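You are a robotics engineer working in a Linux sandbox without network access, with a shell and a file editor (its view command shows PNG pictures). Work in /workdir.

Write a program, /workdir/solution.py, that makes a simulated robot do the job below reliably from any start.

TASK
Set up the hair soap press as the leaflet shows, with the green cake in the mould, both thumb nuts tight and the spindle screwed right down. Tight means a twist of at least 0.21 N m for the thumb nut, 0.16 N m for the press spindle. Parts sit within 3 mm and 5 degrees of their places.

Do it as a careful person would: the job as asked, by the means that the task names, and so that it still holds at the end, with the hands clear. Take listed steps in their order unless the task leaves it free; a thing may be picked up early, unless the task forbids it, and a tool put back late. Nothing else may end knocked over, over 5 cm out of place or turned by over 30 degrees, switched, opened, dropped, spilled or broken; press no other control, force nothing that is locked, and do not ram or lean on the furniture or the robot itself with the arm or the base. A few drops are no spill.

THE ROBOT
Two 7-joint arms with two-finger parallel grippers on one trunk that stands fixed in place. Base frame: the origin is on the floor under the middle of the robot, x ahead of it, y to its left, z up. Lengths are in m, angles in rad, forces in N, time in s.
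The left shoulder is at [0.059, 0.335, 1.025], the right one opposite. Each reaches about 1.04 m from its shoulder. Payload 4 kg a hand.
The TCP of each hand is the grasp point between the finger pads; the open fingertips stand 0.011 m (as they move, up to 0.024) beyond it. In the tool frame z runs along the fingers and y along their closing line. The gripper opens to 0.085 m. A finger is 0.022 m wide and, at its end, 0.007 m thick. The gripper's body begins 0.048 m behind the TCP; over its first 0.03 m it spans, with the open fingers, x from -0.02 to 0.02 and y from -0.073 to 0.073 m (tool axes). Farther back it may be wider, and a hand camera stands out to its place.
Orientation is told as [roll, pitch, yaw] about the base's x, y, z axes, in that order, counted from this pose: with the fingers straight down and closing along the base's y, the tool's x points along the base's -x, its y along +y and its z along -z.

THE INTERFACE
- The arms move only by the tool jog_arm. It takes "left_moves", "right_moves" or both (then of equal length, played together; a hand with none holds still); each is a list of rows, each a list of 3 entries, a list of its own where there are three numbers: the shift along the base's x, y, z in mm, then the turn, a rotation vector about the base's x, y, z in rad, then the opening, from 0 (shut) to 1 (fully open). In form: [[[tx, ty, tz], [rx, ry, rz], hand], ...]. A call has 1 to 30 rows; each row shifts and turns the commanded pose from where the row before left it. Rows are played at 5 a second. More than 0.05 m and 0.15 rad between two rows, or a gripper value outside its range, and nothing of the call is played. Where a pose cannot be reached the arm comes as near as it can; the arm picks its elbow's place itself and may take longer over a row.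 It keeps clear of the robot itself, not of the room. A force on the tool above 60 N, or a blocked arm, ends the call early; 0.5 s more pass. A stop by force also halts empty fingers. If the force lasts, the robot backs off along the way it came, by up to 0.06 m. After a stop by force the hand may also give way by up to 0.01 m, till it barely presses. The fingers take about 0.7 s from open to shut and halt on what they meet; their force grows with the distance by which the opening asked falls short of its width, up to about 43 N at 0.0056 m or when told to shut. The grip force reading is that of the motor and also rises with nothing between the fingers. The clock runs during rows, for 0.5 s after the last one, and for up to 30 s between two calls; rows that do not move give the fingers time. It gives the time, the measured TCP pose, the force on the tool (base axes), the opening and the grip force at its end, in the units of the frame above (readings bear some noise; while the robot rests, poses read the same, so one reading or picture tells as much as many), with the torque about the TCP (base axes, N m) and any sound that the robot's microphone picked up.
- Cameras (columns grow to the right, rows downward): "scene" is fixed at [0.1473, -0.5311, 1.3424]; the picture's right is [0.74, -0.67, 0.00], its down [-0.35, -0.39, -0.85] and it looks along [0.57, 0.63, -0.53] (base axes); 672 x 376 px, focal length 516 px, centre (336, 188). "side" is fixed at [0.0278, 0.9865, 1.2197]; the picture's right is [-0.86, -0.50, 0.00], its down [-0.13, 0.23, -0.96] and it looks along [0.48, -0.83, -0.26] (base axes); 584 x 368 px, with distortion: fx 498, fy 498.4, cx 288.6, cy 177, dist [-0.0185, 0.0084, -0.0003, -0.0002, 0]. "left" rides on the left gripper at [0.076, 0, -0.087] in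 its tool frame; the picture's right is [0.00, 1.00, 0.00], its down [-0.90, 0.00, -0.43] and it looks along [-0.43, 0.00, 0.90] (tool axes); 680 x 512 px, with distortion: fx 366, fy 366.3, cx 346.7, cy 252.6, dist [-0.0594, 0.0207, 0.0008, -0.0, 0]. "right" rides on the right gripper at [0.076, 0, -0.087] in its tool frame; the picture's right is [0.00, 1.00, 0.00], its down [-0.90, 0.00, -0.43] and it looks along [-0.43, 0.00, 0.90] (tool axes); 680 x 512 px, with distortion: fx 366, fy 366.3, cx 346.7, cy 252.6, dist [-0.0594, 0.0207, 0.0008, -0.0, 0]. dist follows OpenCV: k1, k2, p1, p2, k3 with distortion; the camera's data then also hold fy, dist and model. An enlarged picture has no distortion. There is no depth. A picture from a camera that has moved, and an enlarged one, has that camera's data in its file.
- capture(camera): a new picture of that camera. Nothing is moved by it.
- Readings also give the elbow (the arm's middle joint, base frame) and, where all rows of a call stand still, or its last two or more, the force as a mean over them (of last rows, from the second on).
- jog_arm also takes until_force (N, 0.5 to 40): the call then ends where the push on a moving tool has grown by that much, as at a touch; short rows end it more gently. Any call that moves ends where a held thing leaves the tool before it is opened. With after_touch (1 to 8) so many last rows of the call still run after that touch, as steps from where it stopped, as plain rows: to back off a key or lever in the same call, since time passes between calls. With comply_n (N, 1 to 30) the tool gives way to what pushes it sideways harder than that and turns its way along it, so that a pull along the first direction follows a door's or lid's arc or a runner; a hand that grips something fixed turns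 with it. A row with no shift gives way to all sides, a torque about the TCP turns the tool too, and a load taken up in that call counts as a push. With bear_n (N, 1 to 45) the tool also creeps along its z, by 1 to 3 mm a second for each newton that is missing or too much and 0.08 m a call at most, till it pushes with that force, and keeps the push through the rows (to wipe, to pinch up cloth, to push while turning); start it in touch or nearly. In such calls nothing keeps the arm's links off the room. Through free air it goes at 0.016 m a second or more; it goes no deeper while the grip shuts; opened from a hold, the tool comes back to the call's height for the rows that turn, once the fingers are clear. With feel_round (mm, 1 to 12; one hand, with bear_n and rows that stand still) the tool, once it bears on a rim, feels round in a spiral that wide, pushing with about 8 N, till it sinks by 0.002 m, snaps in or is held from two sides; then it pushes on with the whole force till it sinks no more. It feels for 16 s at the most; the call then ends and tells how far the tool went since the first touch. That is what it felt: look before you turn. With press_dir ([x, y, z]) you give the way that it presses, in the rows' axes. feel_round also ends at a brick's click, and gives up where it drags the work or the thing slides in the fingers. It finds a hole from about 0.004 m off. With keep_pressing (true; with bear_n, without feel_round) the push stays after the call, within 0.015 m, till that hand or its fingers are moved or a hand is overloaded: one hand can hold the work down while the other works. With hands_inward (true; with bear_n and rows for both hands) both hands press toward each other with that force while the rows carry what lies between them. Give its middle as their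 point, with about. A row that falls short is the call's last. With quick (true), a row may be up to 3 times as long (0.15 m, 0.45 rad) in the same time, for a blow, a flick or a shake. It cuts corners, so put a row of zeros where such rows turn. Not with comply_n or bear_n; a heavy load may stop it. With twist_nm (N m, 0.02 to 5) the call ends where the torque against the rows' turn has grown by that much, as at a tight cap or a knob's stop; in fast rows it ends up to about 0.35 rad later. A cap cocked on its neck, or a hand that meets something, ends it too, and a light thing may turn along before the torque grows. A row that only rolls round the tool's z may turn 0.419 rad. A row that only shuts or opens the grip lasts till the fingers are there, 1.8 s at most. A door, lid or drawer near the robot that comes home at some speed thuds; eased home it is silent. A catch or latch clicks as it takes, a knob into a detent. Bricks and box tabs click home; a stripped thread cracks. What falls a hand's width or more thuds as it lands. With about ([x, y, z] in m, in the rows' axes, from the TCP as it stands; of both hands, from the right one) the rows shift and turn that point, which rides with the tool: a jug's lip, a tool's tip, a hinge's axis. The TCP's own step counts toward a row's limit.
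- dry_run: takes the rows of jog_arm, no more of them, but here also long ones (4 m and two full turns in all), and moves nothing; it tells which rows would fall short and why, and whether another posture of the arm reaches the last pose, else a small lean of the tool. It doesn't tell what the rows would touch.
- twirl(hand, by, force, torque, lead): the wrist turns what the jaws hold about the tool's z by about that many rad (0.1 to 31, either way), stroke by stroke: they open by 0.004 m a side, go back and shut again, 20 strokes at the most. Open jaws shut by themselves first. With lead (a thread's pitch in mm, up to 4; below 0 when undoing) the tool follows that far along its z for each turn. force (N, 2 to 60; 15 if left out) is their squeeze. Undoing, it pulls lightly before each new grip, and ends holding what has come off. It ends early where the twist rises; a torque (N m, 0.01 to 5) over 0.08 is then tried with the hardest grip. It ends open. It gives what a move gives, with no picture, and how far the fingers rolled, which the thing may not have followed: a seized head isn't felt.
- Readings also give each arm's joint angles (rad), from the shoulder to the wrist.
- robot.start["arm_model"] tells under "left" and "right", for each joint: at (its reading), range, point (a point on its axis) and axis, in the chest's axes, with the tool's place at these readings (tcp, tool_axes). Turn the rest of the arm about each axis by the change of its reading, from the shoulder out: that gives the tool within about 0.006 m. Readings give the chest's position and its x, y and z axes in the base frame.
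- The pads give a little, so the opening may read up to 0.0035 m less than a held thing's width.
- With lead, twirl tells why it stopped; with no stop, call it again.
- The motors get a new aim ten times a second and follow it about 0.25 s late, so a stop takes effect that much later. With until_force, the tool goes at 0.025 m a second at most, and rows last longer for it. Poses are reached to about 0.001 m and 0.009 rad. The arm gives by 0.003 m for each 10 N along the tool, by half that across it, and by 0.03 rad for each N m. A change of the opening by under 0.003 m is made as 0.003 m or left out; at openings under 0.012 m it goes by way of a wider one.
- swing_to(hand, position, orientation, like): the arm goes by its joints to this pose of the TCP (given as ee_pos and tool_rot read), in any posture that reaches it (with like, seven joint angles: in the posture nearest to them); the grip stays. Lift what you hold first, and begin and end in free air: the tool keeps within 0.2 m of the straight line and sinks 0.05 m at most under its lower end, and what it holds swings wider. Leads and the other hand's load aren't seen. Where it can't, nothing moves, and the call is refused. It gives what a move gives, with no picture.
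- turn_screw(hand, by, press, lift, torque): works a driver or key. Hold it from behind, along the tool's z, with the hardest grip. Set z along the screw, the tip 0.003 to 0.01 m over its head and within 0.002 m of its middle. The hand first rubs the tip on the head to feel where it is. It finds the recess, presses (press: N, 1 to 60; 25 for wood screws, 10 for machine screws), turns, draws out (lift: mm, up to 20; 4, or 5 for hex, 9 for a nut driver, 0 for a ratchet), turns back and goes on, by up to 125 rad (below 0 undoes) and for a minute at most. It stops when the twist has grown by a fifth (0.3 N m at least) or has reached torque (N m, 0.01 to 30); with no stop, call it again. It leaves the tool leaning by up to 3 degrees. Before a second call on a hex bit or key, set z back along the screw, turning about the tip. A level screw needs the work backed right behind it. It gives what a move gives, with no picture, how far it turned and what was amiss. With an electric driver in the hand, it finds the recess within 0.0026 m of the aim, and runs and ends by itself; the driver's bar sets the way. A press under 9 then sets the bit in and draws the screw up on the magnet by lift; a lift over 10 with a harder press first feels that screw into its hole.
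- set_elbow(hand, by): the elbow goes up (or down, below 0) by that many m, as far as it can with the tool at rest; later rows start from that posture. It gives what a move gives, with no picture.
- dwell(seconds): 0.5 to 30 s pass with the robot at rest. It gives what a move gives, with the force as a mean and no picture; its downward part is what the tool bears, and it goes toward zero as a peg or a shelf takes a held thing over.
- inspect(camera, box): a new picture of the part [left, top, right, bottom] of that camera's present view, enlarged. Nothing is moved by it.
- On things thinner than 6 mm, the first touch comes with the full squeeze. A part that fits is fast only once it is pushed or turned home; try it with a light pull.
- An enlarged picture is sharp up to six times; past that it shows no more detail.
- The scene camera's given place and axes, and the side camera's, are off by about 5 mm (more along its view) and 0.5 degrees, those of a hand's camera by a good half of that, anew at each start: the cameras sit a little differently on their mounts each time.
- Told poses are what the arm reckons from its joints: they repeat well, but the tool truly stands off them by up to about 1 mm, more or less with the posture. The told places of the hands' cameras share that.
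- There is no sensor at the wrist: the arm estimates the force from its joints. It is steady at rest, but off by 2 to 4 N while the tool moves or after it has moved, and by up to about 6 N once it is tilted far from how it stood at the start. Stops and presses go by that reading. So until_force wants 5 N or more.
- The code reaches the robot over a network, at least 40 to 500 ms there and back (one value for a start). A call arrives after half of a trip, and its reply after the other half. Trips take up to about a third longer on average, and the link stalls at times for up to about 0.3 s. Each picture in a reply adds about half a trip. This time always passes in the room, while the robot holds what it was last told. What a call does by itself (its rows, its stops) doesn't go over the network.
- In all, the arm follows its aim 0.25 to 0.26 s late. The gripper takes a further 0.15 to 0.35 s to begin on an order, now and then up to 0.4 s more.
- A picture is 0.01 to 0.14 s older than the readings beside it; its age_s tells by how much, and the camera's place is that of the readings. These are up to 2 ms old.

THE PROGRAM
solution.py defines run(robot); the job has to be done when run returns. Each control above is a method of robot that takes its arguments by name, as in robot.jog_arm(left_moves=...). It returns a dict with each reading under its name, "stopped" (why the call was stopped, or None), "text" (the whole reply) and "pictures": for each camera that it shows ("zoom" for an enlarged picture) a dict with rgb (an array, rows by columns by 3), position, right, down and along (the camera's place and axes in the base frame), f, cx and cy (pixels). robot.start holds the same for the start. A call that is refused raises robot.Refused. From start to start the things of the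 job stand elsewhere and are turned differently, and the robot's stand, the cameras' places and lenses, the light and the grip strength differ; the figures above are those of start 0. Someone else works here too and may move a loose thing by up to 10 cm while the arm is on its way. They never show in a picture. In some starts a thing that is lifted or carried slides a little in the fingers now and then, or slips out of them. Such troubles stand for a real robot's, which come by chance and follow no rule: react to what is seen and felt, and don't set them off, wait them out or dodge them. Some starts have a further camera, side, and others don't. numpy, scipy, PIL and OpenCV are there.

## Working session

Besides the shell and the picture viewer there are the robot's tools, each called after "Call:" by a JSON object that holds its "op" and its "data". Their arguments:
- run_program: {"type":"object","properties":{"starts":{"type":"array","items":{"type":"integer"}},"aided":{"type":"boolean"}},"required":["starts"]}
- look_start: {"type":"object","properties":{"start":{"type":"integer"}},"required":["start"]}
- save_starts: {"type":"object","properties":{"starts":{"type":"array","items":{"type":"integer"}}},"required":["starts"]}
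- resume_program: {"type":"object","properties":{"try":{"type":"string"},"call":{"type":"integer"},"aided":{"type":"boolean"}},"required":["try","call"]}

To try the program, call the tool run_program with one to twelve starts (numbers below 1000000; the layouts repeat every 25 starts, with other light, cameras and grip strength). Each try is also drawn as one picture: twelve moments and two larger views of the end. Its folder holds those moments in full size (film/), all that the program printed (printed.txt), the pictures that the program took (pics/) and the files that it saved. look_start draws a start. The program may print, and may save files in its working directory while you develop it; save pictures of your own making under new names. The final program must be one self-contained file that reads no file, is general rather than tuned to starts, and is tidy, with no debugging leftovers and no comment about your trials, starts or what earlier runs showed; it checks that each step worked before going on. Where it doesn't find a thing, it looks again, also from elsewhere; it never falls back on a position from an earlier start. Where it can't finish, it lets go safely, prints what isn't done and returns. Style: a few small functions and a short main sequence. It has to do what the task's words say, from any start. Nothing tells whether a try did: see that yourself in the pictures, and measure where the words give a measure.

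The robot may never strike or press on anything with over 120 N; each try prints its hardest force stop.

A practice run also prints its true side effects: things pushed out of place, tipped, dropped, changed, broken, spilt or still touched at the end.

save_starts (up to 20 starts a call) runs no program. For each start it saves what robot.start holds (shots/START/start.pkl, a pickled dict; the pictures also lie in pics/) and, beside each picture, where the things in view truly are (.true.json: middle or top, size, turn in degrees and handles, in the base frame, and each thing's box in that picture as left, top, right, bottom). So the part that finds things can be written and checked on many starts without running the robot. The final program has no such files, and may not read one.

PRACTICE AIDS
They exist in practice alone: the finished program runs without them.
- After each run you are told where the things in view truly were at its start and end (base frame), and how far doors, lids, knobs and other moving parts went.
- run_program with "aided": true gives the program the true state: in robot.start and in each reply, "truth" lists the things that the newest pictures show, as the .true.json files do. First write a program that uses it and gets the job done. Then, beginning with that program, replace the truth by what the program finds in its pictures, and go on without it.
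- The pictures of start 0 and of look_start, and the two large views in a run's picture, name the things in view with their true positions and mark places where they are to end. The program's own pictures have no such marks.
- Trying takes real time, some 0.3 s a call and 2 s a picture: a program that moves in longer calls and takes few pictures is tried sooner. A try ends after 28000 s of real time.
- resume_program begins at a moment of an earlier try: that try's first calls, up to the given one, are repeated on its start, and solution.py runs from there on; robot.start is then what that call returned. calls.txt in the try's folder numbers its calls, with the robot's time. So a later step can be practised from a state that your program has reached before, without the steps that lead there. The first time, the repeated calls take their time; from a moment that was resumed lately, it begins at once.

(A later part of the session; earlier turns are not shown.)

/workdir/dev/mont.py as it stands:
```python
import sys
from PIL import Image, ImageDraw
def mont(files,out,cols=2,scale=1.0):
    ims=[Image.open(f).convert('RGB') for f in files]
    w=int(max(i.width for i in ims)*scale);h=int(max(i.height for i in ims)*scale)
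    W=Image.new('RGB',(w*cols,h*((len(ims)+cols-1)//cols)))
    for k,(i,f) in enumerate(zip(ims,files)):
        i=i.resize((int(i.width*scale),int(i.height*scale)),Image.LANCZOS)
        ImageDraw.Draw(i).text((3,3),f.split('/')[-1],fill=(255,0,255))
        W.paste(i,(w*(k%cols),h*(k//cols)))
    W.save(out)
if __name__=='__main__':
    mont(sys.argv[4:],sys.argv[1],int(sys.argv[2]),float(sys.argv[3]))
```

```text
truly, at the end (base frame, m): press base middle [0.714, -0.006, 0.808], turned -88.0 degrees; flower die middle [0.715, -0.006, 0.772], turned 80.0 degrees; mould ring middle [0.716, -0.006, 0.793], turned -109.0 degrees; soap cake middle [0.713, -0.007, 0.792], turned -166.0 degrees; press piston middle [0.716, -0.006, 0.819], turned -81.0 degrees; press bridge middle [0.715, -0.005, 0.846], turned -89.0 degrees; thumb nut middle [0.712, 0.064, 0.86], turned -13.0 degrees; thumb nut middle [0.716, -0.076, 0.86], turned 118.0 degrees; press spindle middle [0.715, -0.005, 0.862], turned 11.0 degrees; green mailer left front ear middle [0.572, -0.48, 0.746], turned to -0.0 degrees (shut 90.0, open 0.0); green mailer front wall middle [0.57, -0.6, 0.746], turned to 0.0 degrees (shut 90.0, open 0.0); green mailer left outer wall middle [0.658, -0.47, 0.746], turned to -0.0 degrees (shut 90.0, open 0.0); green mailer left wall top middle [0.658, -0.435, 0.746], turned to 0.0 degrees (shut 90.0, open 0.0); green mailer left inner wall middle [0.658, -0.401, 0.746], turned to 0.0 degrees (shut 90.0, open 0.0); green mailer middle [0.658, -0.6, 0.746], turned -90.0 degrees; green mailer left back ear middle [0.745, -0.48, 0.746], turned to 0.0 degrees (shut 90.0, open 0.0)
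truly, parts that move: green mailer left inner wall turns from 90 (shut) to 0 (open) degrees: 0 at the start, 0 to 0 on the way, 0 at the end; green mailer left wall top turns from 90 (shut) to 0 (open) degrees: 0 at the start, 0 to 0 on the way, 0 at the end; green mailer left front ear turns from 90 (shut) to 0 (open) degrees: -0 at the start, -0 to -0 on the way, -0 at the end; green mailer left outer wall turns from 90 (shut) to 0 (open) degrees: -0 at the start, -0 to -0 on the way, -0 at the end; green mailer front wall turns from 90 (shut) to 0 (open) degrees: 0 at the start, 0 to 0 on the way, 0 at the end; green mailer right front ear turns from 90 (shut) to 0 (open) degrees: -0 at the start, -0 to -0 on the way, -0 at the end; green mailer left back ear turns from 90 (shut) to 0 (open) degrees: 0 at the start, 0 to 0 on the way, 0 at the end

start 76: the program ran to its end; ended at 1764 s after 728 calls; force stops 0; side effects: none; picture: runs/060_start76/film.png
truly, at the start (base frame, m): press base middle [0.714, -0.028, 0.808], turned -86.0 degrees; flower die middle [0.711, 0.232, 0.761], turned -114.0 degrees; mould ring middle [0.709, 0.127, 0.776], turned -86.0 degrees; soap cake middle [0.616, 0.121, 0.765], turned 166.0 degrees; press piston middle [0.554, 0.222, 0.767], turned 16.0 degrees; press bridge middle [0.59, -0.037, 0.761], turned -86.0 degrees; thumb nut middle [0.542, -0.108, 0.761], turned -41.0 degrees; thumb nut middle [0.573, -0.219, 0.761], turned -169.0 degrees; press spindle middle [0.692, -0.183, 0.769], turned 76.0 degrees; shampoo bar middle [0.638, -0.34, 0.755], turned -94.0 degrees; parts stand middle [0.746, -0.207, 0.766], turned -86.0 degrees; green mailer left inner wall middle [0.658, -0.451, 0.746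], turned to 0.0 degrees (shut 90.0, open 0.0); hair oil carton middle [0.758, -0.335, 0.756], turned -94.0 degrees; green mailer left wall top middle [0.658, -0.485, 0.746], turned to 0.0 degrees (shut 90.0, open 0.0); green mailer left front ear middle [0.572, -0.53, 0.746], turned to -0.0 degrees (shut 90.0, open 0.0); green mailer left outer wall middle [0.658, -0.52, 0.746], turned to -0.0 degrees (shut 90.0, open 0.0)
truly, at the end (base frame, m): press base middle [0.715, -0.028, 0.808], turned -87.0 degrees; flower die middle [0.716, -0.028, 0.772], turned -101.0 degrees; mould ring middle [0.716, -0.028, 0.793], turned -114.0 degrees; soap cake middle [0.715, -0.027, 0.792], turned 148.0 degrees; press piston middle [0.716, -0.029, 0.819], turned 2.0 degrees; press bridge middle [0.716, -0.029, 0.846], turned -86.0 degrees; thumb nut middle [0.711, 0.041, 0.86], turned -56.0 degrees; thumb nut middle [0.719, -0.098, 0.86], turned 168.0 degrees; press spindle middle [0.716, -0.029, 0.862], turned -157.0 degrees; green mailer left front ear middle [0.572, -0.53, 0.746], turned to -0.0 degrees (shut 90.0, open 0.0); green mailer left wall top middle [0.658, -0.485, 0.746], turned to 0.0 degrees (shut 90.0, open 0.0); green mailer left outer wall middle [0.658, -0.52, 0.746], turned to -0.0 degrees (shut 90.0, open 0.0); green mailer left inner wall middle [0.658, -0.451, 0.746], turned to 0.0 degrees (shut 90.0, open 0.0); green mailer front wall middle [0.571, -0.65, 0.746], turned to 0.0 degrees (shut 90.0, open 0.0); shampoo bar middle [0.638, -0.34, 0.755], turned -94.0 degrees; green mailer middle [0.658, -0.65, 0.746], turned -90.0 degrees
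truly, parts that move: green mailer left inner wall turns from 90 (shut) to 0 (open) degrees: 0 at the start, 0 to 0 on the way, 0 at the end; green mailer left wall top turns from 90 (shut) to 0 (open) degrees: 0 at the start, 0 to 0 on the way, 0 at the end; green mailer left front ear turns from 90 (shut) to 0 (open) degrees: -0 at the start, -0 to -0 on the way, -0 at the end; green mailer left outer wall turns from 90 (shut) to 0 (open) degrees: -0 at the start, -0 to -0 on the way, -0 at the end; green mailer front wall turns from 90 (shut) to 0 (open) degrees: 0 at the start, 0 to 0 on the way, 0 at the end

start 77: the program ran to its end; ended at 2335 s after 906 calls; force stops 0; side effects: none; picture: runs/060_start77/film.png
truly, at the start (base frame, m): press base middle [0.74, 0.011, 0.808], turned 78.0 degrees; flower die middle [0.567, 0.19, 0.763], turned 110.0 degrees; mould ring middle [0.549, 0.076, 0.776], turned -141.0 degrees; soap cake middle [0.649, 0.276, 0.765], turned 101.0 degrees; press piston middle [0.724, 0.179, 0.77], turned -68.0 degrees; press bridge middle [0.624, 0.03, 0.761], turned 85.0 degrees; thumb nut middle [0.575, -0.095, 0.761], turned -161.0 degrees; thumb nut middle [0.556, -0.171, 0.761], turned -5.0 degrees; press spindle middle [0.677, -0.194, 0.775], turned -175.0 degrees; shampoo bar middle [0.638, -0.29, 0.755], turned -94.0 degrees; parts stand middle [0.739, -0.145, 0.766], turned -92.0 degrees
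truly, at the end (base frame, m): press base middle [0.739, 0.011, 0.808], turned 76.0 degrees; flower die middle [0.74, 0.01, 0.772], turned 62.0 degrees; mould ring middle [0.74, 0.01, 0.793], turned -145.0 degrees; soap cake middle [0.739, 0.01, 0.792], turned 90.0 degrees; press piston middle [0.74, 0.01, 0.819], turned -76.0 degrees; press bridge middle [0.739, 0.01, 0.846], turned 77.0 degrees; thumb nut middle [0.756, 0.079, 0.86], turned -177.0 degrees; thumb nut middle [0.722, -0.057, 0.86], turned -14.0 degrees; press spindle middle [0.739, 0.01, 0.862], turned 157.0 degrees; green mailer left front ear middle [0.572, -0.48, 0.746], turned to -0.0 degrees (shut 90.0, open 0.0); green mailer front wall middle [0.57, -0.6, 0.746], turned to 0.0 degrees (shut 90.0, open 0.0); green mailer left outer wall middle [0.658, -0.47, 0.746], turned to -0.0 degrees (shut 90.0, open 0.0); green mailer left wall top middle [0.658, -0.435, 0.746], turned to 0.0 degrees (shut 90.0, open 0.0); green mailer left inner wall middle [0.658, -0.401, 0.746], turned to 0.0 degrees (shut 90.0, open 0.0); green mailer middle [0.658, -0.6, 0.746], turned -90.0 degrees; green mailer left back ear middle [0.745, -0.48, 0.746], turned to 0.0 degrees (shut 90.0, open 0.0)
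truly, parts that move: green mailer left inner wall turns from 90 (shut) to 0 (open) degrees: 0 at the start, 0 to 0 on the way, 0 at the end; green mailer left front ear turns from 90 (shut) to 0 (open) degrees: -0 at the start, -0 to -0 on the way, -0 at the end; green mailer left wall top turns from 90 (shut) to 0 (open) degrees: 0 at the start, 0 to 0 on the way, 0 at the end; green mailer left outer wall turns from 90 (shut) to 0 (open) degrees: -0 at the start, -0 to -0 on the way, -0 at the end; green mailer front wall turns from 90 (shut) to 0 (open) degrees: 0 at the start, 0 to 0 on the way, 0 at the end; green mailer right front ear turns from 90 (shut) to 0 (open) degrees: -0 at the start, -0 to -0 on the way, -0 at the end; green mailer left back ear turns from 90 (shut) to 0 (open) degrees: 0 at the start, 0 to 0 on the way, 0 at the end
Trouble: the flower die has been moved.
Trouble: the flower die is not on the press.
Trouble: no grip reaches both the soap cake and its place.
Trouble: no grip reaches both the soap cake and its place.

start 78: the program ran to its end; ended at 1891 s after 741 calls; force stops 0; side effects: none; picture: runs/060_start78/film.png
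truly, at the start (base frame, m): press base middle [0.706, 0.02, 0.808], turned -91.0 degrees; flower die middle [0.565, 0.211, 0.763], turned 158.0 degrees; mould ring middle [0.713, 0.175, 0.776], turned -91.0 degrees; soap cake middle [0.647, 0.216, 0.765], turned -2.0 degrees; press piston middle [0.751, 0.276, 0.769], turned -109.0 degrees; press bridge middle [0.548, 0.016, 0.761], turned -85.0 degrees; thumb nut middle [0.539, -0.137, 0.761], turned 124.0 degrees; thumb nut middle [0.657, -0.187, 0.761], turned 72.0 degrees; press spindle middle [0.747, -0.258, 0.759], turned -75.0 degrees; shampoo bar middle [0.638, -0.29, 0.755], turned -94.0 degrees; parts stand middle [0.724, -0.16, 0.766], turned -91.0 degrees; green mailer left inner wall middle [0.658, -0.401, 0.746], turned to 0.0 degrees (shut 90.0, open 0.0); hair oil carton middle [0.758, -0.291, 0.756], turned -84.0 degrees; green mailer left wall top middle [0.658, -0.435, 0.746], turned to 0.0 degrees (shut 90.0, open 0.0); green mailer left front ear middle [0.572, -0.48, 0.746], turned to -0.0 degrees (shut 90.0, open 0.0); green mailer left outer wall middle [0.658, -0.47, 0.746], turned to -0.0 degrees (shut 90.0, open 0.0)
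truly, at the end (base frame, m): press base middle [0.708, 0.02, 0.808], turned -91.0 degrees; flower die middle [0.708, 0.02, 0.772], turned 135.0 degrees; mould ring middle [0.708, 0.019, 0.793], turned -118.0 degrees; soap cake middle [0.708, 0.021, 0.792], turned -15.0 degrees; press piston middle [0.708, 0.019, 0.819], turned -128.0 degrees; press bridge middle [0.708, 0.019, 0.846], turned -92.0 degrees; thumb nut middle [0.706, -0.05, 0.86], turned 113.0 degrees; thumb nut middle [0.709, 0.09, 0.86], turned 68.0 degrees; press spindle middle [0.708, 0.019, 0.862], turned -173.0 degrees; green mailer left front ear middle [0.572, -0.48, 0.746], turned to -0.0 degrees (shut 90.0, open 0.0); green mailer front wall middle [0.57, -0.6, 0.746], turned to 0.0 degrees (shut 90.0, open 0.0); green mailer left outer wall middle [0.658, -0.47, 0.746], turned to -0.0 degrees (shut 90.0, open 0.0); green mailer left wall top middle [0.658, -0.435, 0.746], turned to 0.0 degrees (shut 90.0, open 0.0); green mailer left inner wall middle [0.658, -0.401, 0.746], turned to 0.0 degrees (shut 90.0, open 0.0); green mailer middle [0.658, -0.6, 0.746], turned -90.0 degrees; green mailer right front ear middle [0.572, -0.72, 0.746], turned to -0.0 degrees (shut 90.0, open 0.0)
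truly, parts that move: green mailer left inner wall turns from 90 (shut) to 0 (open) degrees: 0 at the start, 0 to 0 on the way, 0 at the end; green mailer left wall top turns from 90 (shut) to 0 (open) degrees: 0 at the start, 0 to 0 on the way, 0 at the end; green mailer left front ear turns from 90 (shut) to 0 (open) degrees: -0 at the start, -0 to -0 on the way, -0 at the end; green mailer left outer wall turns from 90 (shut) to 0 (open) degrees: -0 at the start, -0 to -0 on the way, -0 at the end; green mailer front wall turns from 90 (shut) to 0 (open) degrees: 0 at the start, 0 to 0 on the way, 0 at the end; green mailer left back ear turns from 90 (shut) to 0 (open) degrees: 0 at the start, 0 to 0 on the way, 0 at the end; green mailer right front ear turns from 90 (shut) to 0 (open) degrees: -0 at the start, -0 to -0 on the way, -0 at the end
Trouble: the soap cake has been moved.
Trouble: the soap cake is not on the press.
Trouble: the right arm was stopped on its way.
Trouble: the thumb nut is not on the press.

start 79: the program ran to its end; ended at 2167 s after 780 calls; force stops 0; side effects: none; picture: runs/060_start79/film.png
truly, at the start (base frame, m): press base middle [0.718, 0.137, 0.808], turned -89.0 degrees; flower die middle [0.543, 0.358, 0.763], turned 19.0 degrees; mould ring middle [0.72, 0.292, 0.776], turned -89.0 degrees; soap cake middle [0.654, 0.39, 0.764], turned -166.0 degrees; press piston middle [0.743, 0.399, 0.767], turned -88.0 degrees; press bridge middle [0.594, 0.134, 0.761], turned -89.0 degrees; thumb nut middle [0.606, -0.006, 0.761], turned -52.0 degrees; thumb nut middle [0.667, -0.053, 0.761], turned -148.0 degrees; press spindle middle [0.737, -0.111, 0.775], turned -22.0 degrees; green mailer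 right front ear middle [0.571, -0.62, 0.746], turned to -0.0 degrees (shut 90.0, open 0.0); green mailer front wall middle [0.57, -0.5, 0.746], turned to 0.0 degrees (shut 90.0, open 0.0); green mailer right outer wall middle [0.658, -0.63, 0.746], turned to -0.0 degrees (shut 90.0, open 0.0); green mailer middle [0.658, -0.5, 0.746], turned -90.0 degrees; green mailer right wall top middle [0.658, -0.665, 0.746], turned to 0.0 degrees (shut 90.0, open 0.0); green mailer right inner wall middle [0.658, -0.699, 0.746], turned to 0.0 degrees (shut 90.0, open 0.0); green mailer left front ear middle [0.571, -0.38, 0.746], turned to -0.0 degrees (shut 90.0, open 0.0)
truly, at the end (base frame, m): press base middle [0.719, 0.137, 0.808], turned -89.0 degrees; flower die middle [0.719, 0.136, 0.772], turned -16.0 degrees; mould ring middle [0.719, 0.136, 0.793], turned -128.0 degrees; soap cake middle [0.721, 0.138, 0.792], turned 176.0 degrees; press piston middle [0.719, 0.137, 0.819], turned -116.0 degrees; press bridge middle [0.719, 0.138, 0.846], turned -89.0 degrees; thumb nut middle [0.718, 0.207, 0.86], turned -58.0 degrees; thumb nut middle [0.72, 0.067, 0.86], turned -156.0 degrees; press spindle middle [0.719, 0.138, 0.862], turned -80.0 degrees; green mailer front wall middle [0.57, -0.5, 0.746], turned to 0.0 degrees (shut 90.0, open 0.0); green mailer left front ear middle [0.571, -0.38, 0.746], turned to -0.0 degrees (shut 90.0, open 0.0); green mailer right front ear middle [0.571, -0.62, 0.746], turned to -0.0 degrees (shut 90.0, open 0.0); green mailer middle [0.658, -0.5, 0.746], turned -90.0 degrees; green mailer left outer wall middle [0.658, -0.37, 0.746], turned to -0.0 degrees (shut 90.0, open 0.0); green mailer right outer wall middle [0.658, -0.63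, 0.746], turned to -0.0 degrees (shut 90.0, open 0.0); green mailer left wall top middle [0.658, -0.335, 0.746], turned to 0.0 degrees (shut 90.0, open 0.0)
truly, parts that move: green mailer right front ear turns from 90 (shut) to 0 (open) degrees: -0 at the start, -0 to -0 on the way, -0 at the end; green mailer front wall turns from 90 (shut) to 0 (open) degrees: 0 at the start, 0 to 0 on the way, 0 at the end; green mailer right outer wall turns from 90 (shut) to 0 (open) degrees: -0 at the start, -0 to -0 on the way, -0 at the end; green mailer right wall top turns from 90 (shut) to 0 (open) degrees: 0 at the start, 0 to 0 on the way, 0 at the end; green mailer right inner wall turns from 90 (shut) to 0 (open) degrees: 0 at the start, 0 to 0 on the way, 0 at the end; green mailer left front ear turns from 90 (shut) to 0 (open) degrees: -0 at the start, -0 to -0 on the way, -0 at the end; green mailer left inner wall turns from 90 (shut) to 0 (open) degrees: 0 at the start, 0 to 0 on the way, 0 at the end; green mailer left wall top turns from 90 (shut) to 0 (open) degrees: 0 at the start, 0 to 0 on the way, 0 at the end
Trouble: the left arm was stopped on its way.
Trouble: the flower die is not on the press.
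Trouble: the mould ring has been moved.
Trouble: the mould ring is not on the press.
Trouble: the right arm was stopped on its way.
Trouble: the press spindle is not on the press.

start 80: the program ran to its end; ended at 1554 s after 597 calls; force stops 0; side effects: none; picture: runs/060_start80/film.png
truly, at the start (base frame, m): press base middle [0.707, 0.088, 0.808], turned -88.0 degrees; flower die middle [0.567, 0.228, 0.763], turned -5.0 degrees; mould ring middle [0.706, 0.243, 0.776], turned -88.0 degrees; soap cake middle [0.558, 0.299, 0.765], turned -176.0 degrees; press piston middle [0.762, 0.348, 0.768], turned 39.0 degrees; press bridge middle [0.529, 0.033, 0.761], turned -96.0 degrees; thumb nut middle [0.667, -0.094, 0.761], turned 55.0 degrees; thumb nut middle [0.63, -0.153, 0.761], turned -20.0 degrees; press spindle middle [0.754, -0.161, 0.775], turned -46.0 degrees; shampoo bar middle [0.638, -0.24, 0.755], turned -94.0 degrees; parts stand middle [0.734, -0.091, 0.766], turned -88.0 degrees
truly, at the end (base frame, m): press base middle [0.707, 0.088, 0.808], turned -88.0 degrees; flower die middle [0.707, 0.087, 0.772], turned -40.0 degrees; mould ring middle [0.707, 0.087, 0.793], turned -112.0 degrees; soap cake middle [0.706, 0.088, 0.792], turned 172.0 degrees; press piston middle [0.706, 0.087, 0.819], turned 26.0 degrees; press bridge middle [0.708, 0.088, 0.846], turned -88.0 degrees; thumb nut middle [0.705, 0.158, 0.86], turned 32.0 degrees; thumb nut middle [0.71, 0.018, 0.86], turned -29.0 degrees; press spindle middle [0.708, 0.088, 0.862], turned -97.0 degrees; green mailer front wall middle [0.57, -0.55, 0.746], turned to 0.0 degrees (shut 90.0, open 0.0); green mailer left front ear middle [0.571,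 -0.43, 0.746], turned to -0.0 degrees (shut 90.0, open 0.0); green mailer middle [0.658, -0.55, 0.746], turned -90.0 degrees; green mailer left outer wall middle [0.658, -0.42, 0.746], turned to -0.0 degrees (shut 90.0, open 0.0); green mailer right front ear middle [0.571, -0.67, 0.746], turned to -0.0 degrees (shut 90.0, open 0.0); green mailer left wall top middle [0.658, -0.385, 0.746], turned to 0.0 degrees (shut 90.0, open 0.0); green mailer left inner wall middle [0.658, -0.351, 0.746], turned to 0.0 degrees (shut 90.0, open 0.0)
truly, parts that move: green mailer left inner wall turns from 90 (shut) to 0 (open) degrees: 0 at the start, 0 to 0 on the way, 0 at the end; green mailer left front ear turns from 90 (shut) to 0 (open) degrees: -0 at the start, -0 to -0 on the way, -0 at the end; green mailer left wall top turns from 90 (shut) to 0 (open) degrees: 0 at the start, 0 to 0 on the way, 0 at the end; green mailer left outer wall turns from 90 (shut) to 0 (open) degrees: -0 at the start, -0 to -0 on the way, -0 at the end; green mailer front wall turns from 90 (shut) to 0 (open) degrees: 0 at the start, 0 to 0 on the way, 0 at the end; green mailer back wall turns from 90 (shut) to 0 (open) degrees: -0 at the start, -0 to -0 on the way, -0 at the end; green mailer left back ear turns from 90 (shut) to 0 (open) degrees: 0 at the start, 0 to 0 on the way, 0 at the end; green mailer right front ear turns from 90 (shut) to 0 (open) degrees: -0 at the start, -0 to -0 on the way, -0 at the end
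Trouble: the flower die is not where it was.
Trouble: the flower die is not on the press.

start 81: the program ran to its end; ended at 1571 s after 662 calls; force stops 0; side effects: none; picture: runs/060_start81/film.png
truly, at the start (base frame, m): press base middle [0.708, -0.027, 0.808], turned -90.0 degrees; flower die middle [0.571, 0.17, 0.763], turned -38.0 degrees; mould ring middle [0.712, 0.128, 0.776], turned -90.0 degrees; soap cake middle [0.647, 0.188, 0.765], turned -90.0 degrees; press piston middle [0.718, 0.215, 0.77], turned -143.0 degrees; press bridge middle [0.551, -0.018, 0.761], turned 89.0 degrees; thumb nut middle [0.589, -0.138, 0.761], turned -174.0 degrees; thumb nut middle [0.546, -0.263, 0.761], turned 68.0 degrees; press spindle middle [0.665, -0.197, 0.768], turned -31.0 degrees; shampoo bar middle [0.638, -0.34, 0.755], turned -94.0 degrees; parts stand middle [0.728, -0.207, 0.766], turned -90.0 degrees
truly, at the end (base frame, m): press base middle [0.708, -0.027, 0.808], turned -90.0 degrees; flower die middle [0.708, -0.027, 0.772], turned -38.0 degrees; mould ring middle [0.708, -0.028, 0.793], turned -120.0 degrees; soap cake middle [0.708, -0.027, 0.792], turned -104.0 degrees; press piston middle [0.708, -0.028, 0.819], turned -160.0 degrees; press bridge middle [0.709, -0.028, 0.846], turned 90.0 degrees; thumb nut middle [0.708, 0.043, 0.86], turned -176.0 degrees; thumb nut middle [0.708, -0.097, 0.86], turned 55.0 degrees; press spindle middle [0.709, -0.028, 0.862], turned 120.0 degrees; green mailer left front ear middle [0.572, -0.53, 0.746], turned to -0.0 degrees (shut 90.0, open 0.0); green mailer left wall top middle [0.658, -0.485, 0.746], turned to 0.0 degrees (shut 90.0, open 0.0); green mailer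 left outer wall middle [0.658, -0.52, 0.746], turned to -0.0 degrees (shut 90.0, open 0.0); green mailer left inner wall middle [0.658, -0.451, 0.746], turned to 0.0 degrees (shut 90.0, open 0.0); green mailer front wall middle [0.571, -0.65, 0.746], turned to 0.0 degrees (shut 90.0, open 0.0); shampoo bar middle [0.638, -0.34, 0.755], turned -94.0 degrees; green mailer middle [0.658, -0.65, 0.746], turned -90.0 degrees
truly, parts that move: green mailer left inner wall turns from 90 (shut) to 0 (open) degrees: 0 at the start, 0 to 0 on the way, 0 at the end; green mailer left wall top turns from 90 (shut) to 0 (open) degrees: 0 at the start, 0 to 0 on the way, 0 at the end; green mailer left front ear turns from 90 (shut) to 0 (open) degrees: -0 at the start, -0 to -0 on the way, -0 at the end; green mailer left outer wall turns from 90 (shut) to 0 (open) degrees: -0 at the start, -0 to -0 on the way, -0 at the end; green mailer front wall turns from 90 (shut) to 0 (open) degrees: 0 at the start, 0 to 0 on the way, 0 at the end
Trouble: the soap cake has been moved.
Trouble: the soap cake is not on the press.

start 82: the program ran to its end; ended at 1834 s after 700 calls; force stops 0; side effects: none; picture: runs/060_start82/film.png
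truly, at the start (base frame, m): press base middle [0.702, 0.025, 0.808], turned -91.0 degrees; flower die middle [0.546, 0.174, 0.763], turned -43.0 degrees; mould ring middle [0.71, 0.18, 0.776], turned -91.0 degrees; soap cake middle [0.63, 0.252, 0.765], turned 11.0 degrees; press piston middle [0.759, 0.268, 0.77], turned 28.0 degrees; press bridge middle [0.577, 0.028, 0.761], turned -91.0 degrees; thumb nut middle [0.615, -0.113, 0.761], turned -91.0 degrees; thumb nut middle [0.536, -0.134, 0.761], turned -14.0 degrees; press spindle middle [0.657, -0.135, 0.775], turned 86.0 degrees; shampoo bar middle [0.638, -0.29, 0.755], turned -94.0 degrees; parts stand middle [0.719, -0.155, 0.766], turned -91.0 degrees
truly, at the end (base frame, m): press base middle [0.703, 0.025, 0.808], turned -91.0 degrees; flower die middle [0.703, 0.024, 0.772], turned -67.0 degrees; mould ring middle [0.704, 0.024, 0.793], turned -122.0 degrees; soap cake middle [0.703, 0.025, 0.792], turned -4.0 degrees; press piston middle [0.705, 0.024, 0.819], turned 6.0 degrees; press bridge middle [0.703, 0.025, 0.846], turned -92.0 degrees; thumb nut middle [0.705, 0.095, 0.86], turned -102.0 degrees; thumb nut middle [0.701, -0.044, 0.86], turned -33.0 degrees; press spindle middle [0.703, 0.025, 0.862], turned 115.0 degrees; green mailer left front ear middle [0.572, -0.48, 0.746], turned to -0.0 degrees (shut 90.0, open 0.0); green mailer front wall middle [0.57, -0.6, 0.746], turned to 0.0 degrees (shut 90.0, open 0.0); green mailer left outer wall middle [0.658, -0.47, 0.746], turned to -0.0 degrees (shut 90.0, open 0.0); green mailer left wall top middle [0.658, -0.435, 0.746], turned to 0.0 degrees (shut 90.0, open 0.0); green mailer left inner wall middle [0.658, -0.401, 0.746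], turned to 0.0 degrees (shut 90.0, open 0.0); green mailer middle [0.658, -0.6, 0.746], turned -90.0 degrees; green mailer left back ear middle [0.745, -0.48, 0.746], turned to 0.0 degrees (shut 90.0, open 0.0)
truly, parts that move: green mailer left inner wall turns from 90 (shut) to 0 (open) degrees: 0 at the start, 0 to 0 on the way, 0 at the end; green mailer left front ear turns from 90 (shut) to 0 (open) degrees: -0 at the start, -0 to -0 on the way, -0 at the end; green mailer left wall top turns from 90 (shut) to 0 (open) degrees: 0 at the start, 0 to 0 on the way, 0 at the end; green mailer left outer wall turns from 90 (shut) to 0 (open) degrees: -0 at the start, -0 to -0 on the way, -0 at the end; green mailer front wall turns from 90 (shut) to 0 (open) degrees: 0 at the start, 0 to 0 on the way, 0 at the end; green mailer left back ear turns from 90 (shut) to 0 (open) degrees: 0 at the start, 0 to 0 on the way, 0 at the end
Trouble: the fingers did not close on the flower die.
Trouble: the left arm fell short.

start 83: the program ran to its end; ended at 1797 s after 535 calls; force stops 0; side effects: none; picture: runs/060_start83/film.png
truly, at the start (base frame, m): press base middle [0.718, -0.065, 0.808], turned -175.0 degrees; flower die middle [0.648, 0.08, 0.763], turned -42.0 degrees; mould ring middle [0.79, 0.064, 0.776], turned -105.0 degrees; soap cake middle [0.616, 0.192, 0.761], turned -102.0 degrees; press piston middle [0.76, 0.162, 0.77], turned -31.0 degrees; press bridge middle [0.565, -0.089, 0.761], turned -88.0 degrees; thumb nut middle [0.556, -0.228, 0.761], turned -154.0 degrees; thumb nut middle [0.581, -0.317, 0.761], turned 82.0 degrees; press spindle middle [0.727, -0.257, 0.788], turned -92.0 degrees; shampoo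 bar middle [0.638, -0.39, 0.755], turned -94.0 degrees; parts stand middle [0.727, -0.257, 0.766], turned -92.0 degrees; hair oil carton middle [0.758, -0.385, 0.756], turned -94.0 degrees; green mailer left inner wall middle [0.658, -0.501, 0.746], turned to 0.0 degrees (shut 90.0, open 0.0); work board middle [0.777, -0.078, 0.749], turned -92.0 degrees; green mailer left wall top middle [0.658, -0.535, 0.746], turned to 0.0 degrees (shut 90.0, open 0.0); green mailer left front ear middle [0.572, -0.58, 0.746], turned to -0.0 degrees (shut 90.0, open 0.0)
truly, at the end (base frame, m): press base middle [0.718, -0.065, 0.808], turned -175.0 degrees; flower die middle [0.602, 0.075, 0.763], turned 81.0 degrees; mould ring middle [0.79, 0.064, 0.776], turned -105.0 degrees; soap cake middle [0.616, 0.192, 0.761], turned -102.0 degrees; press piston middle [0.76, 0.162, 0.77], turned -31.0 degrees; press bridge middle [0.565, -0.089, 0.761], turned -88.0 degrees; thumb nut middle [0.556, -0.228, 0.761], turned -154.0 degrees; thumb nut middle [0.581, -0.317, 0.761], turned 82.0 degrees; press spindle middle [0.727, -0.257, 0.788], turned -92.0 degrees; green mailer left front ear middle [0.572, -0.58, 0.746], turned to -0.0 degrees (shut 90.0, open 0.0); green mailer left inner wall middle [0.658, -0.501, 0.746], turned to 0.0 degrees (shut 90.0, open 0.0); green mailer left wall top middle [0.658, -0.535, 0.746], turned to 0.0 degrees (shut 90.0, open 0.0); shampoo bar middle [0.638, -0.39, 0.755], turned -94.0 degrees; green mailer left outer wall middle [0.658, -0.57, 0.746], turned to -0.0 degrees (shut 90.0, open 0.0); green mailer front wall middle [0.571, -0.7, 0.746], turned to 0.0 degrees (shut 90.0, open 0.0); green mailer left back ear middle [0.745, -0.58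, 0.746], turned to 0.0 degrees (shut 90.0, open 0.0)
truly, parts that move: green mailer left inner wall turns from 90 (shut) to 0 (open) degrees: 0 at the start, 0 to 0 on the way, 0 at the end; green mailer left wall top turns from 90 (shut) to 0 (open) degrees: 0 at the start, 0 to 0 on the way, 0 at the end; green mailer left front ear turns from 90 (shut) to 0 (open) degrees: -0 at the start, -0 to -0 on the way, -0 at the end; green mailer left outer wall turns from 90 (shut) to 0 (open) degrees: -0 at the start, -0 to -0 on the way, -0 at the end; green mailer front wall turns from 90 (shut) to 0 (open) degrees: 0 at the start, 0 to 0 on the way, 0 at the end; green mailer left back ear turns from 90 (shut) to 0 (open) degrees: 0 at the start, 0 to 0 on the way, 0 at the end
Trouble: the flower die is not where it was.
Trouble: the flower die is not on the press.
Trouble: the flower die is not where it was.
Trouble: the flower die is not where it was.
Trouble: the flower die is not on the press.
Trouble: the flower die has been moved.
Trouble: the flower die is not on the press.
Trouble: the flower die has been moved.
Trouble: the flower die has been moved.
Trouble: the flower die is not on the press.
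Trouble: the flower die has been moved.
Trouble: the flower die is not on the press.
Trouble: the flower die has been moved.
Trouble: the flower die is not on the press.
Trouble: the flower die has been moved.
Trouble: the flower die is not on the press.
Trouble: the flower die has been moved.
Trouble: the flower die is not on the press.
Trouble: the flower die has been moved.
Trouble: the flower die is not on the press.
Trouble: the flower die has been moved.
Trouble: the flower die is not on the press.
Trouble: the flower die has been moved.
Trouble: the flower die is not on the press.
Stopped: the flower die is not in its place. Not done: flower die, mould ring, soap cake, press piston, press bridge, thumb nut, thumb nut, press spindle.
```

```bash
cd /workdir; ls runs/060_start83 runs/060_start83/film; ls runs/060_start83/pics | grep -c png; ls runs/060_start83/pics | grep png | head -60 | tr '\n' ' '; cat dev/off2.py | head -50
```

```text
runs/060_start83:
calls.txt
film
film.png
pics
printed.txt
solution.py

runs/060_start83/film:
00_0s.png
01_70s.png
02_99s.png
03_178s.png
04_285s.png
05_384s.png
06_547s.png
07_697s.png
08_999s.png
09_1396s.png
10_1553s.png
11_1797s.png
177
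000_left.png 000_right.png 000_scene.png 000_side.png 004_zoom.png 005_zoom.png 009_zoom.png 010_zoom.png 013_zoom.png 017_zoom.png 021_zoom.png 025_zoom.png 031_zoom.png 033_zoom.png 039_zoom.png 041_zoom.png 044_zoom.png 046_zoom.png 050_zoom.png 054_zoom.png 058_zoom.png 061_zoom.png 066_zoom.png 069_zoom.png 074_zoom.png 076_zoom.png 079_zoom.png 081_zoom.png 085_zoom.png 088_zoom.png 092_zoom.png 095_zoom.png 100_zoom.png 102_zoom.png 107_zoom.png 109_zoom.png 112_zoom.png 114_zoom.png 117_zoom.png 121_zoom.png 124_zoom.png 127_zoom.png 132_zoom.png 134_zoom.png 139_zoom.png 141_zoom.png 143_zoom.png 146_zoom.png 149_zoom.png 160_zoom.png 163_zoom.png 166_zoom.png 169_zoom.png 172_zoom.png 176_zoom.png 181_zoom.png 183_zoom.png 188_zoom.png 190_zoom.png 192_zoom.png """offline helper: rebuild views from a run's pics"""
import json, sys, numpy as np, cv2, importlib.util
from PIL import Image
exec(open('/workdir/dev/final_v1.py').read() if len(sys.argv) < 2 or not sys.argv[1].endswith('.py') else open(sys.argv[1]).read())
np.set_printoptions(precision=2, suppress=True, linewidth=200)
def pic(run, n):
    j = json.load(open(f'/workdir/runs/{run}/pics/{n:03d}_zoom.json'))
    j['rgb'] = np.array(Image.open(f'/workdir/runs/{run}/pics/{n:03d}_zoom.png').convert('RGB'))
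    return j
def tool_of(j):
    R = np.array([j['right'], j['down'], j['along']]).T
    u, _, vt = np.linalg.svd(R)
    return Pose(j['position'], u @ vt) @ CAMERA.inv
def calib(run, a, b):
    js = [pic(run, a), pic(run, b)]; tool = tool_of(js[0])
    views = [View(j, tool @ CAMERA) for j in js]
    camera, middle = views[0].camera, tool @ PADS.middle
    score, seen = best(locate(views, PADS, middle + camera.axis * depth, [tool.R], (6 * MM,) * 3, 1.5 * MM) for depth in (-7 * MM, 0, 7 * MM))
    return seen.inv @ camera
def view(run, n, cam, width):
    j = pic(run, n); tool = tool_of(j); v = View(j, tool @ cam); v.block_out_hand(tool, width); v.tool = tool
    return v
def draw(v, *things):
    im = np.clip(v.rgb * (0.6 + 0.4 * v.free[..., None]), 0, 255).astype(np.uint8)
    for t in things:
        for a in v.outline(t.shape, t.pose)[1]:
            cv2.circle(im, tuple(int(k) for k in np.clip(np.round(a * 16), -1e6, 1e6)), 18, (255, 0, 255), -1, cv2.LINE_AA, 4)
    return im[..., ::-1]
```

View /workdir/runs/060_start83/film.png

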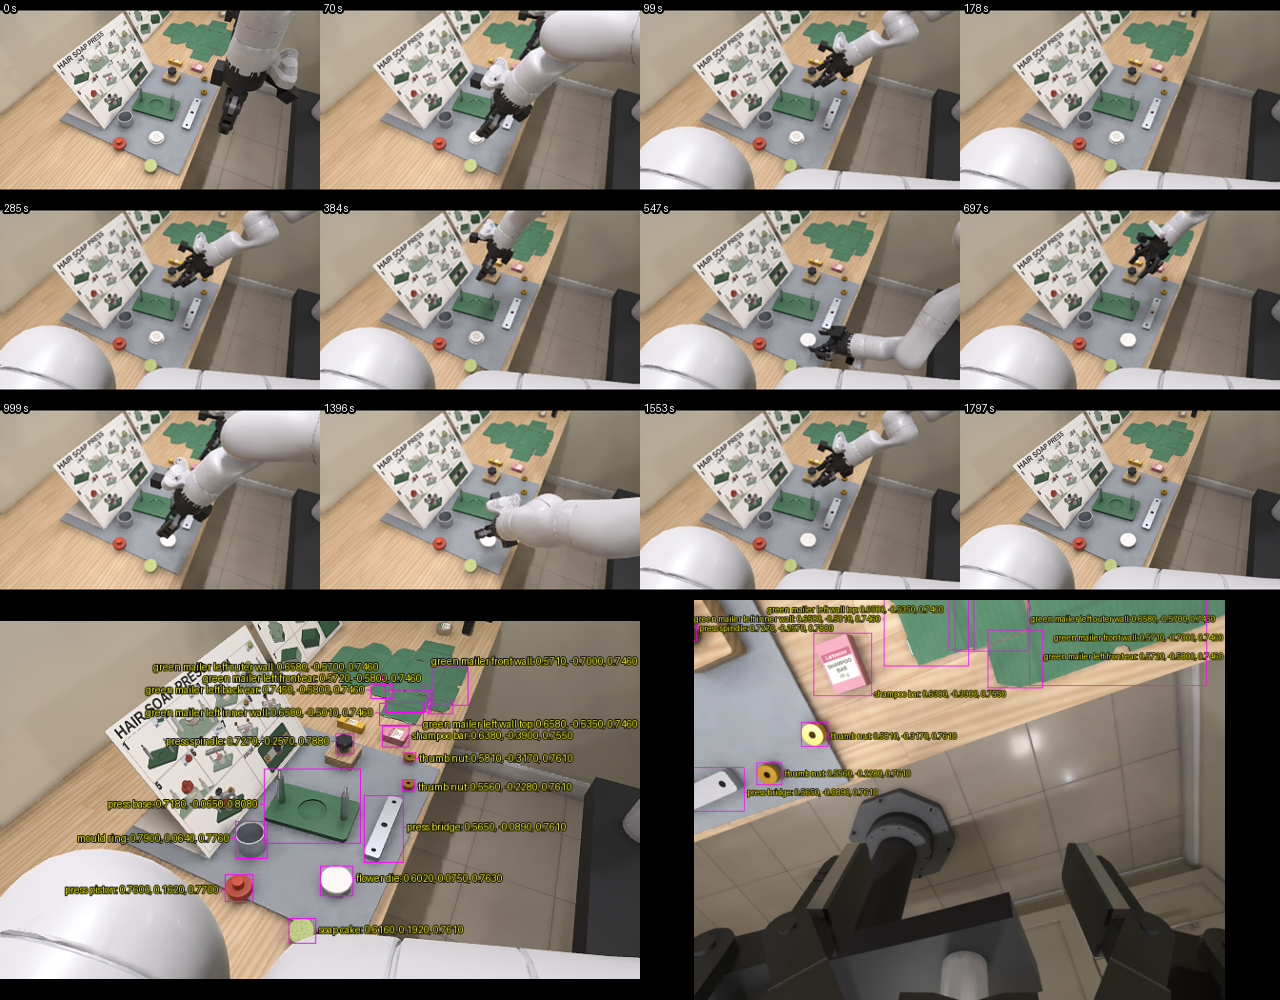

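```bash
cd /workdir; P=runs/060_start83/pics; python3 dev/mont.py /tmp/m1.png 4 0.45 $P/004_zoom.png $P/005_zoom.png $P/009_zoom.png $P/010_zoom.png $P/031_zoom.png $P/033_zoom.png $P/066_zoom.png $P/069_zoom.png $P/100_zoom.png $P/102_zoom.png $P/132_zoom.png $P/134_zoom.png $P/143_zoom.png $P/146_zoom.png $P/176_zoom.png $P/192_zoom.png; sed -n '1,200p' runs/060_start83/calls.txt | awk '{printf "%s:%s:%s ", $1,$2,substr($4,1,3)} END{print ""}' | fold -w 220
```

```text
1:1.1:jog 2:9.4:swi 3:9.7:ins 4:10.1:ins 5:11.8:jog 6:20.3:swi 7:20.6:ins 8:21.0:ins 9:22.9:jog 10:23.9:swi 11:24.2:ins 12:25.6:jog 13:26.6:swi 14:26.9:ins 15:28.2:jog 16:32.7:swi 17:33.0:ins 18:34.4:jog 19:38.8:swi 20:3
9.1:ins 21:70.5:jog 22:73.6:swi 23:75.8:jog 24:76.1:ins 25:78.8:jog 26:79.1:ins 27:83.2:jog 28:86.0:swi 29:91.2:jog 30:91.5:ins 31:94.4:jog 32:94.8:ins 33:98.7:jog 34:98.9:ins 35:102.0:jog 36:102.3:ins 37:105.2:jog 38:10
9.3:swi 39:109.6:ins 40:110.9:jog 41:115.0:swi 42:115.3:ins 43:116.7:jog 44:120.1:swi 45:120.4:ins 46:121.7:jog 47:125.2:swi 48:125.5:ins 49:156.8:jog 50:160.3:swi 51:163.5:jog 52:163.8:ins 53:167.0:jog 54:167.3:ins 55:1
74.2:jog 56:177.5:swi 57:182.5:jog 58:182.9:ins 59:186.3:jog 60:186.5:ins 61:191.2:jog 62:191.4:ins 63:194.8:jog 64:195.1:ins 65:198.5:jog 66:203.0:swi 67:203.3:ins 68:204.7:jog 69:209.8:swi 70:210.2:ins 71:211.5:jog 72:
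216.0:swi 73:216.3:ins 74:217.7:jog 75:222.2:swi 76:222.4:ins 77:253.8:jog 78:256.9:swi 79:259.1:jog 80:259.4:ins 81:262.3:jog 82:262.5:ins 83:269.5:jog 84:272.2:swi 85:277.4:jog 86:277.7:ins 87:280.6:jog 88:280.9:ins 89
:285.1:jog 90:285.3:ins 91:288.3:jog 92:288.6:ins 93:291.4:jog 94:295.5:swi 95:295.8:ins 96:297.1:jog 97:301.2:swi 98:301.5:ins 99:302.9:jog 100:306.3:swi 101:306.6:ins 102:308.0:jog 103:311.4:swi 104:311.7:ins 105:343.1
:jog 106:346.7:swi 107:349.9:jog 108:350.1:ins 109:353.5:jog 110:353.8:ins 111:358.6:jog 112:361.9:swi 113:366.9:jog 114:367.1:ins 115:370.5:jog 116:370.8:ins 117:380.3:jog 118:380.6:ins 119:383.9:jog 120:384.2:ins 121:3
88.2:jog 122:393.8:jog 123:394.1:ins 124:397.2:jog 125:399.4:jog 126:401.3:jog 127:407.8:jog 128:413.6:jog 129:416.2:jog 130:417.8:jog 131:419.8:jog 132:426.4:jog 133:426.8:ins 134:430.1:jog 135:430.4:ins 136:433.4:jog 1
37:438.0:swi 138:438.2:ins 139:440.0:jog 140:444.8:swi 141:445.1:ins 142:446.4:jog 143:450.9:swi 144:451.2:ins 145:452.6:jog 146:457.0:swi 147:457.3:ins 148:488.7:jog 149:491.8:swi 150:494.0:jog 151:494.3:ins 152:497.1:j
og 153:497.3:ins 154:509.5:jog 155:512.3:swi 156:517.5:jog 157:517.7:ins 158:520.5:jog 159:520.9:ins 160:529.9:jog 161:530.2:ins 162:533.2:jog 163:533.5:ins 164:540.7:jog 165:547.2:jog 166:547.5:ins 167:549.0:jog 168:550
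.6:jog 169:552.6:jog 170:559.4:jog 171:559.7:ins 172:562.9:jog 173:563.1:ins 174:566.3:jog 175:567.5:jog 176:569.5:jog 177:570.7:jog 178:574.9:swi 179:575.1:ins 180:576.5:jog 181:580.6:swi 182:580.9:ins 183:582.2:jog 184
:585.7:swi 185:586.0:ins 186:587.3:jog 187:590.8:swi 188:591.0:ins 189:622.4:jog 190:626.0:swi 191:629.1:jog 192:629.4:ins 193:632.7:jog 194:633.0:ins 195:645.7:jog 196:649.0:swi 197:653.9:jog 198:654.1:ins 199:657.3:jog
 200:657.6:ins 
```

View /tmp/m1.png

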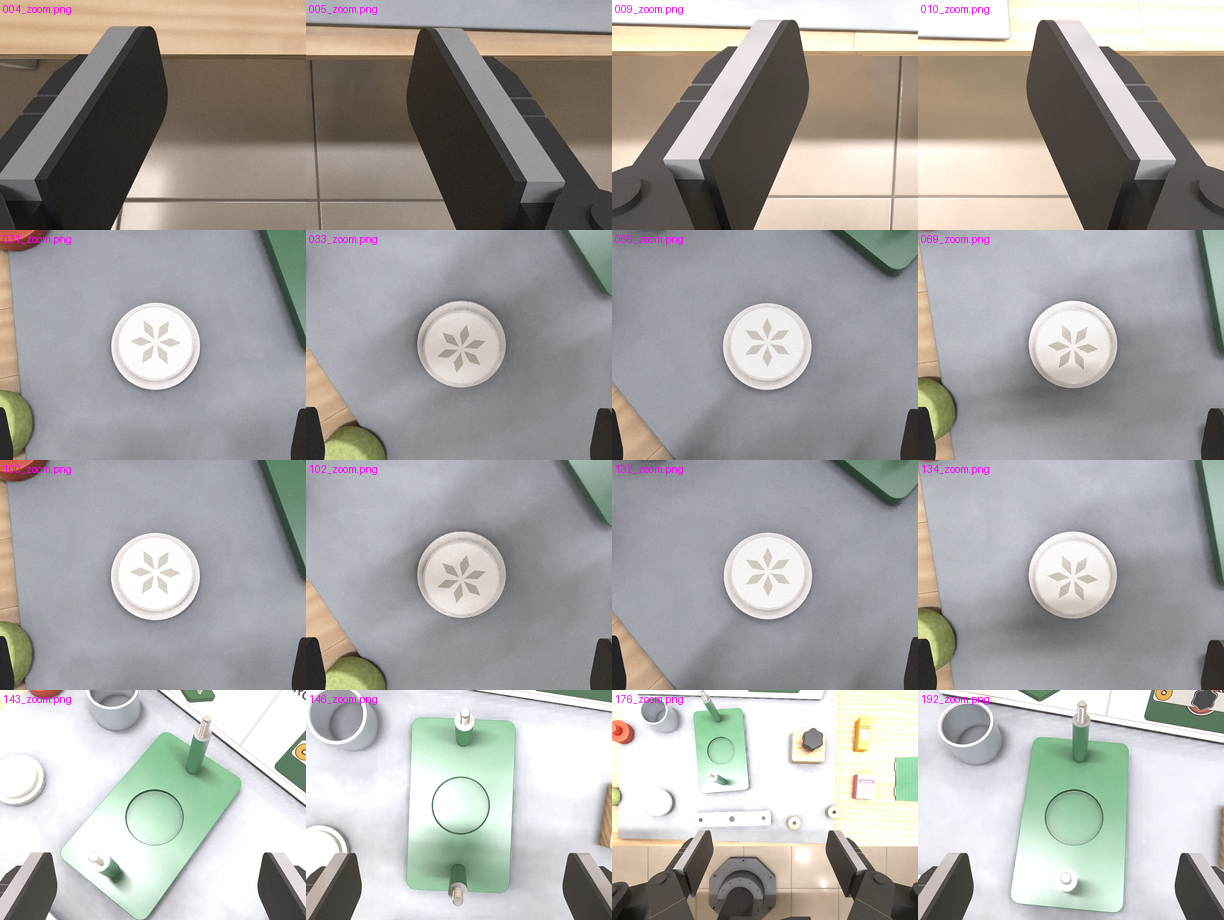

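```bash
cd /workdir; P=runs/060_start83/pics; ls $P | grep png | sed -n '60,100p' | tr '\n' ' '; python3 dev/mont.py /tmp/m1.png 4 0.45 $P/039_zoom.png $P/041_zoom.png $P/074_zoom.png $P/076_zoom.png $P/139_zoom.png $P/141_zoom.png $P/149_zoom.png $P/181_zoom.png $P/183_zoom.png $P/188_zoom.png $P/190_zoom.png $P/$(ls $P | grep png | sed -n '62p'); cat $P/039_zoom.json
```

```text
192_zoom.png 194_zoom.png 198_zoom.png 203_zoom.png 205_zoom.png 211_zoom.png 215_zoom.png 218_zoom.png 221_zoom.png 226_zoom.png 228_zoom.png 232_zoom.png 235_zoom.png 237_zoom.png 239_zoom.png 242_zoom.png 248_zoom.png 250_zoom.png 253_zoom.png 256_zoom.png 259_zoom.png 262_zoom.png 267_zoom.png 269_zoom.png 271_zoom.png 273_zoom.png 276_zoom.png 283_zoom.png 285_zoom.png 291_zoom.png 294_zoom.png 297_zoom.png 301_zoom.png 305_zoom.png 307_zoom.png 310_zoom.png 312_zoom.png 315_zoom.png 320_zoom.png 322_zoom.png 329_zoom.png {"position": [0.574, 0.0484, 1.0187], "right": [0.3936, -0.9193, -0.0035], "down": [-0.8696, -0.3711, -0.3256], "along": [0.298, 0.1312, -0.9456], "f": 896.9, "cx": 336.6, "cy": 235.7, "age_s": 0.097}
```

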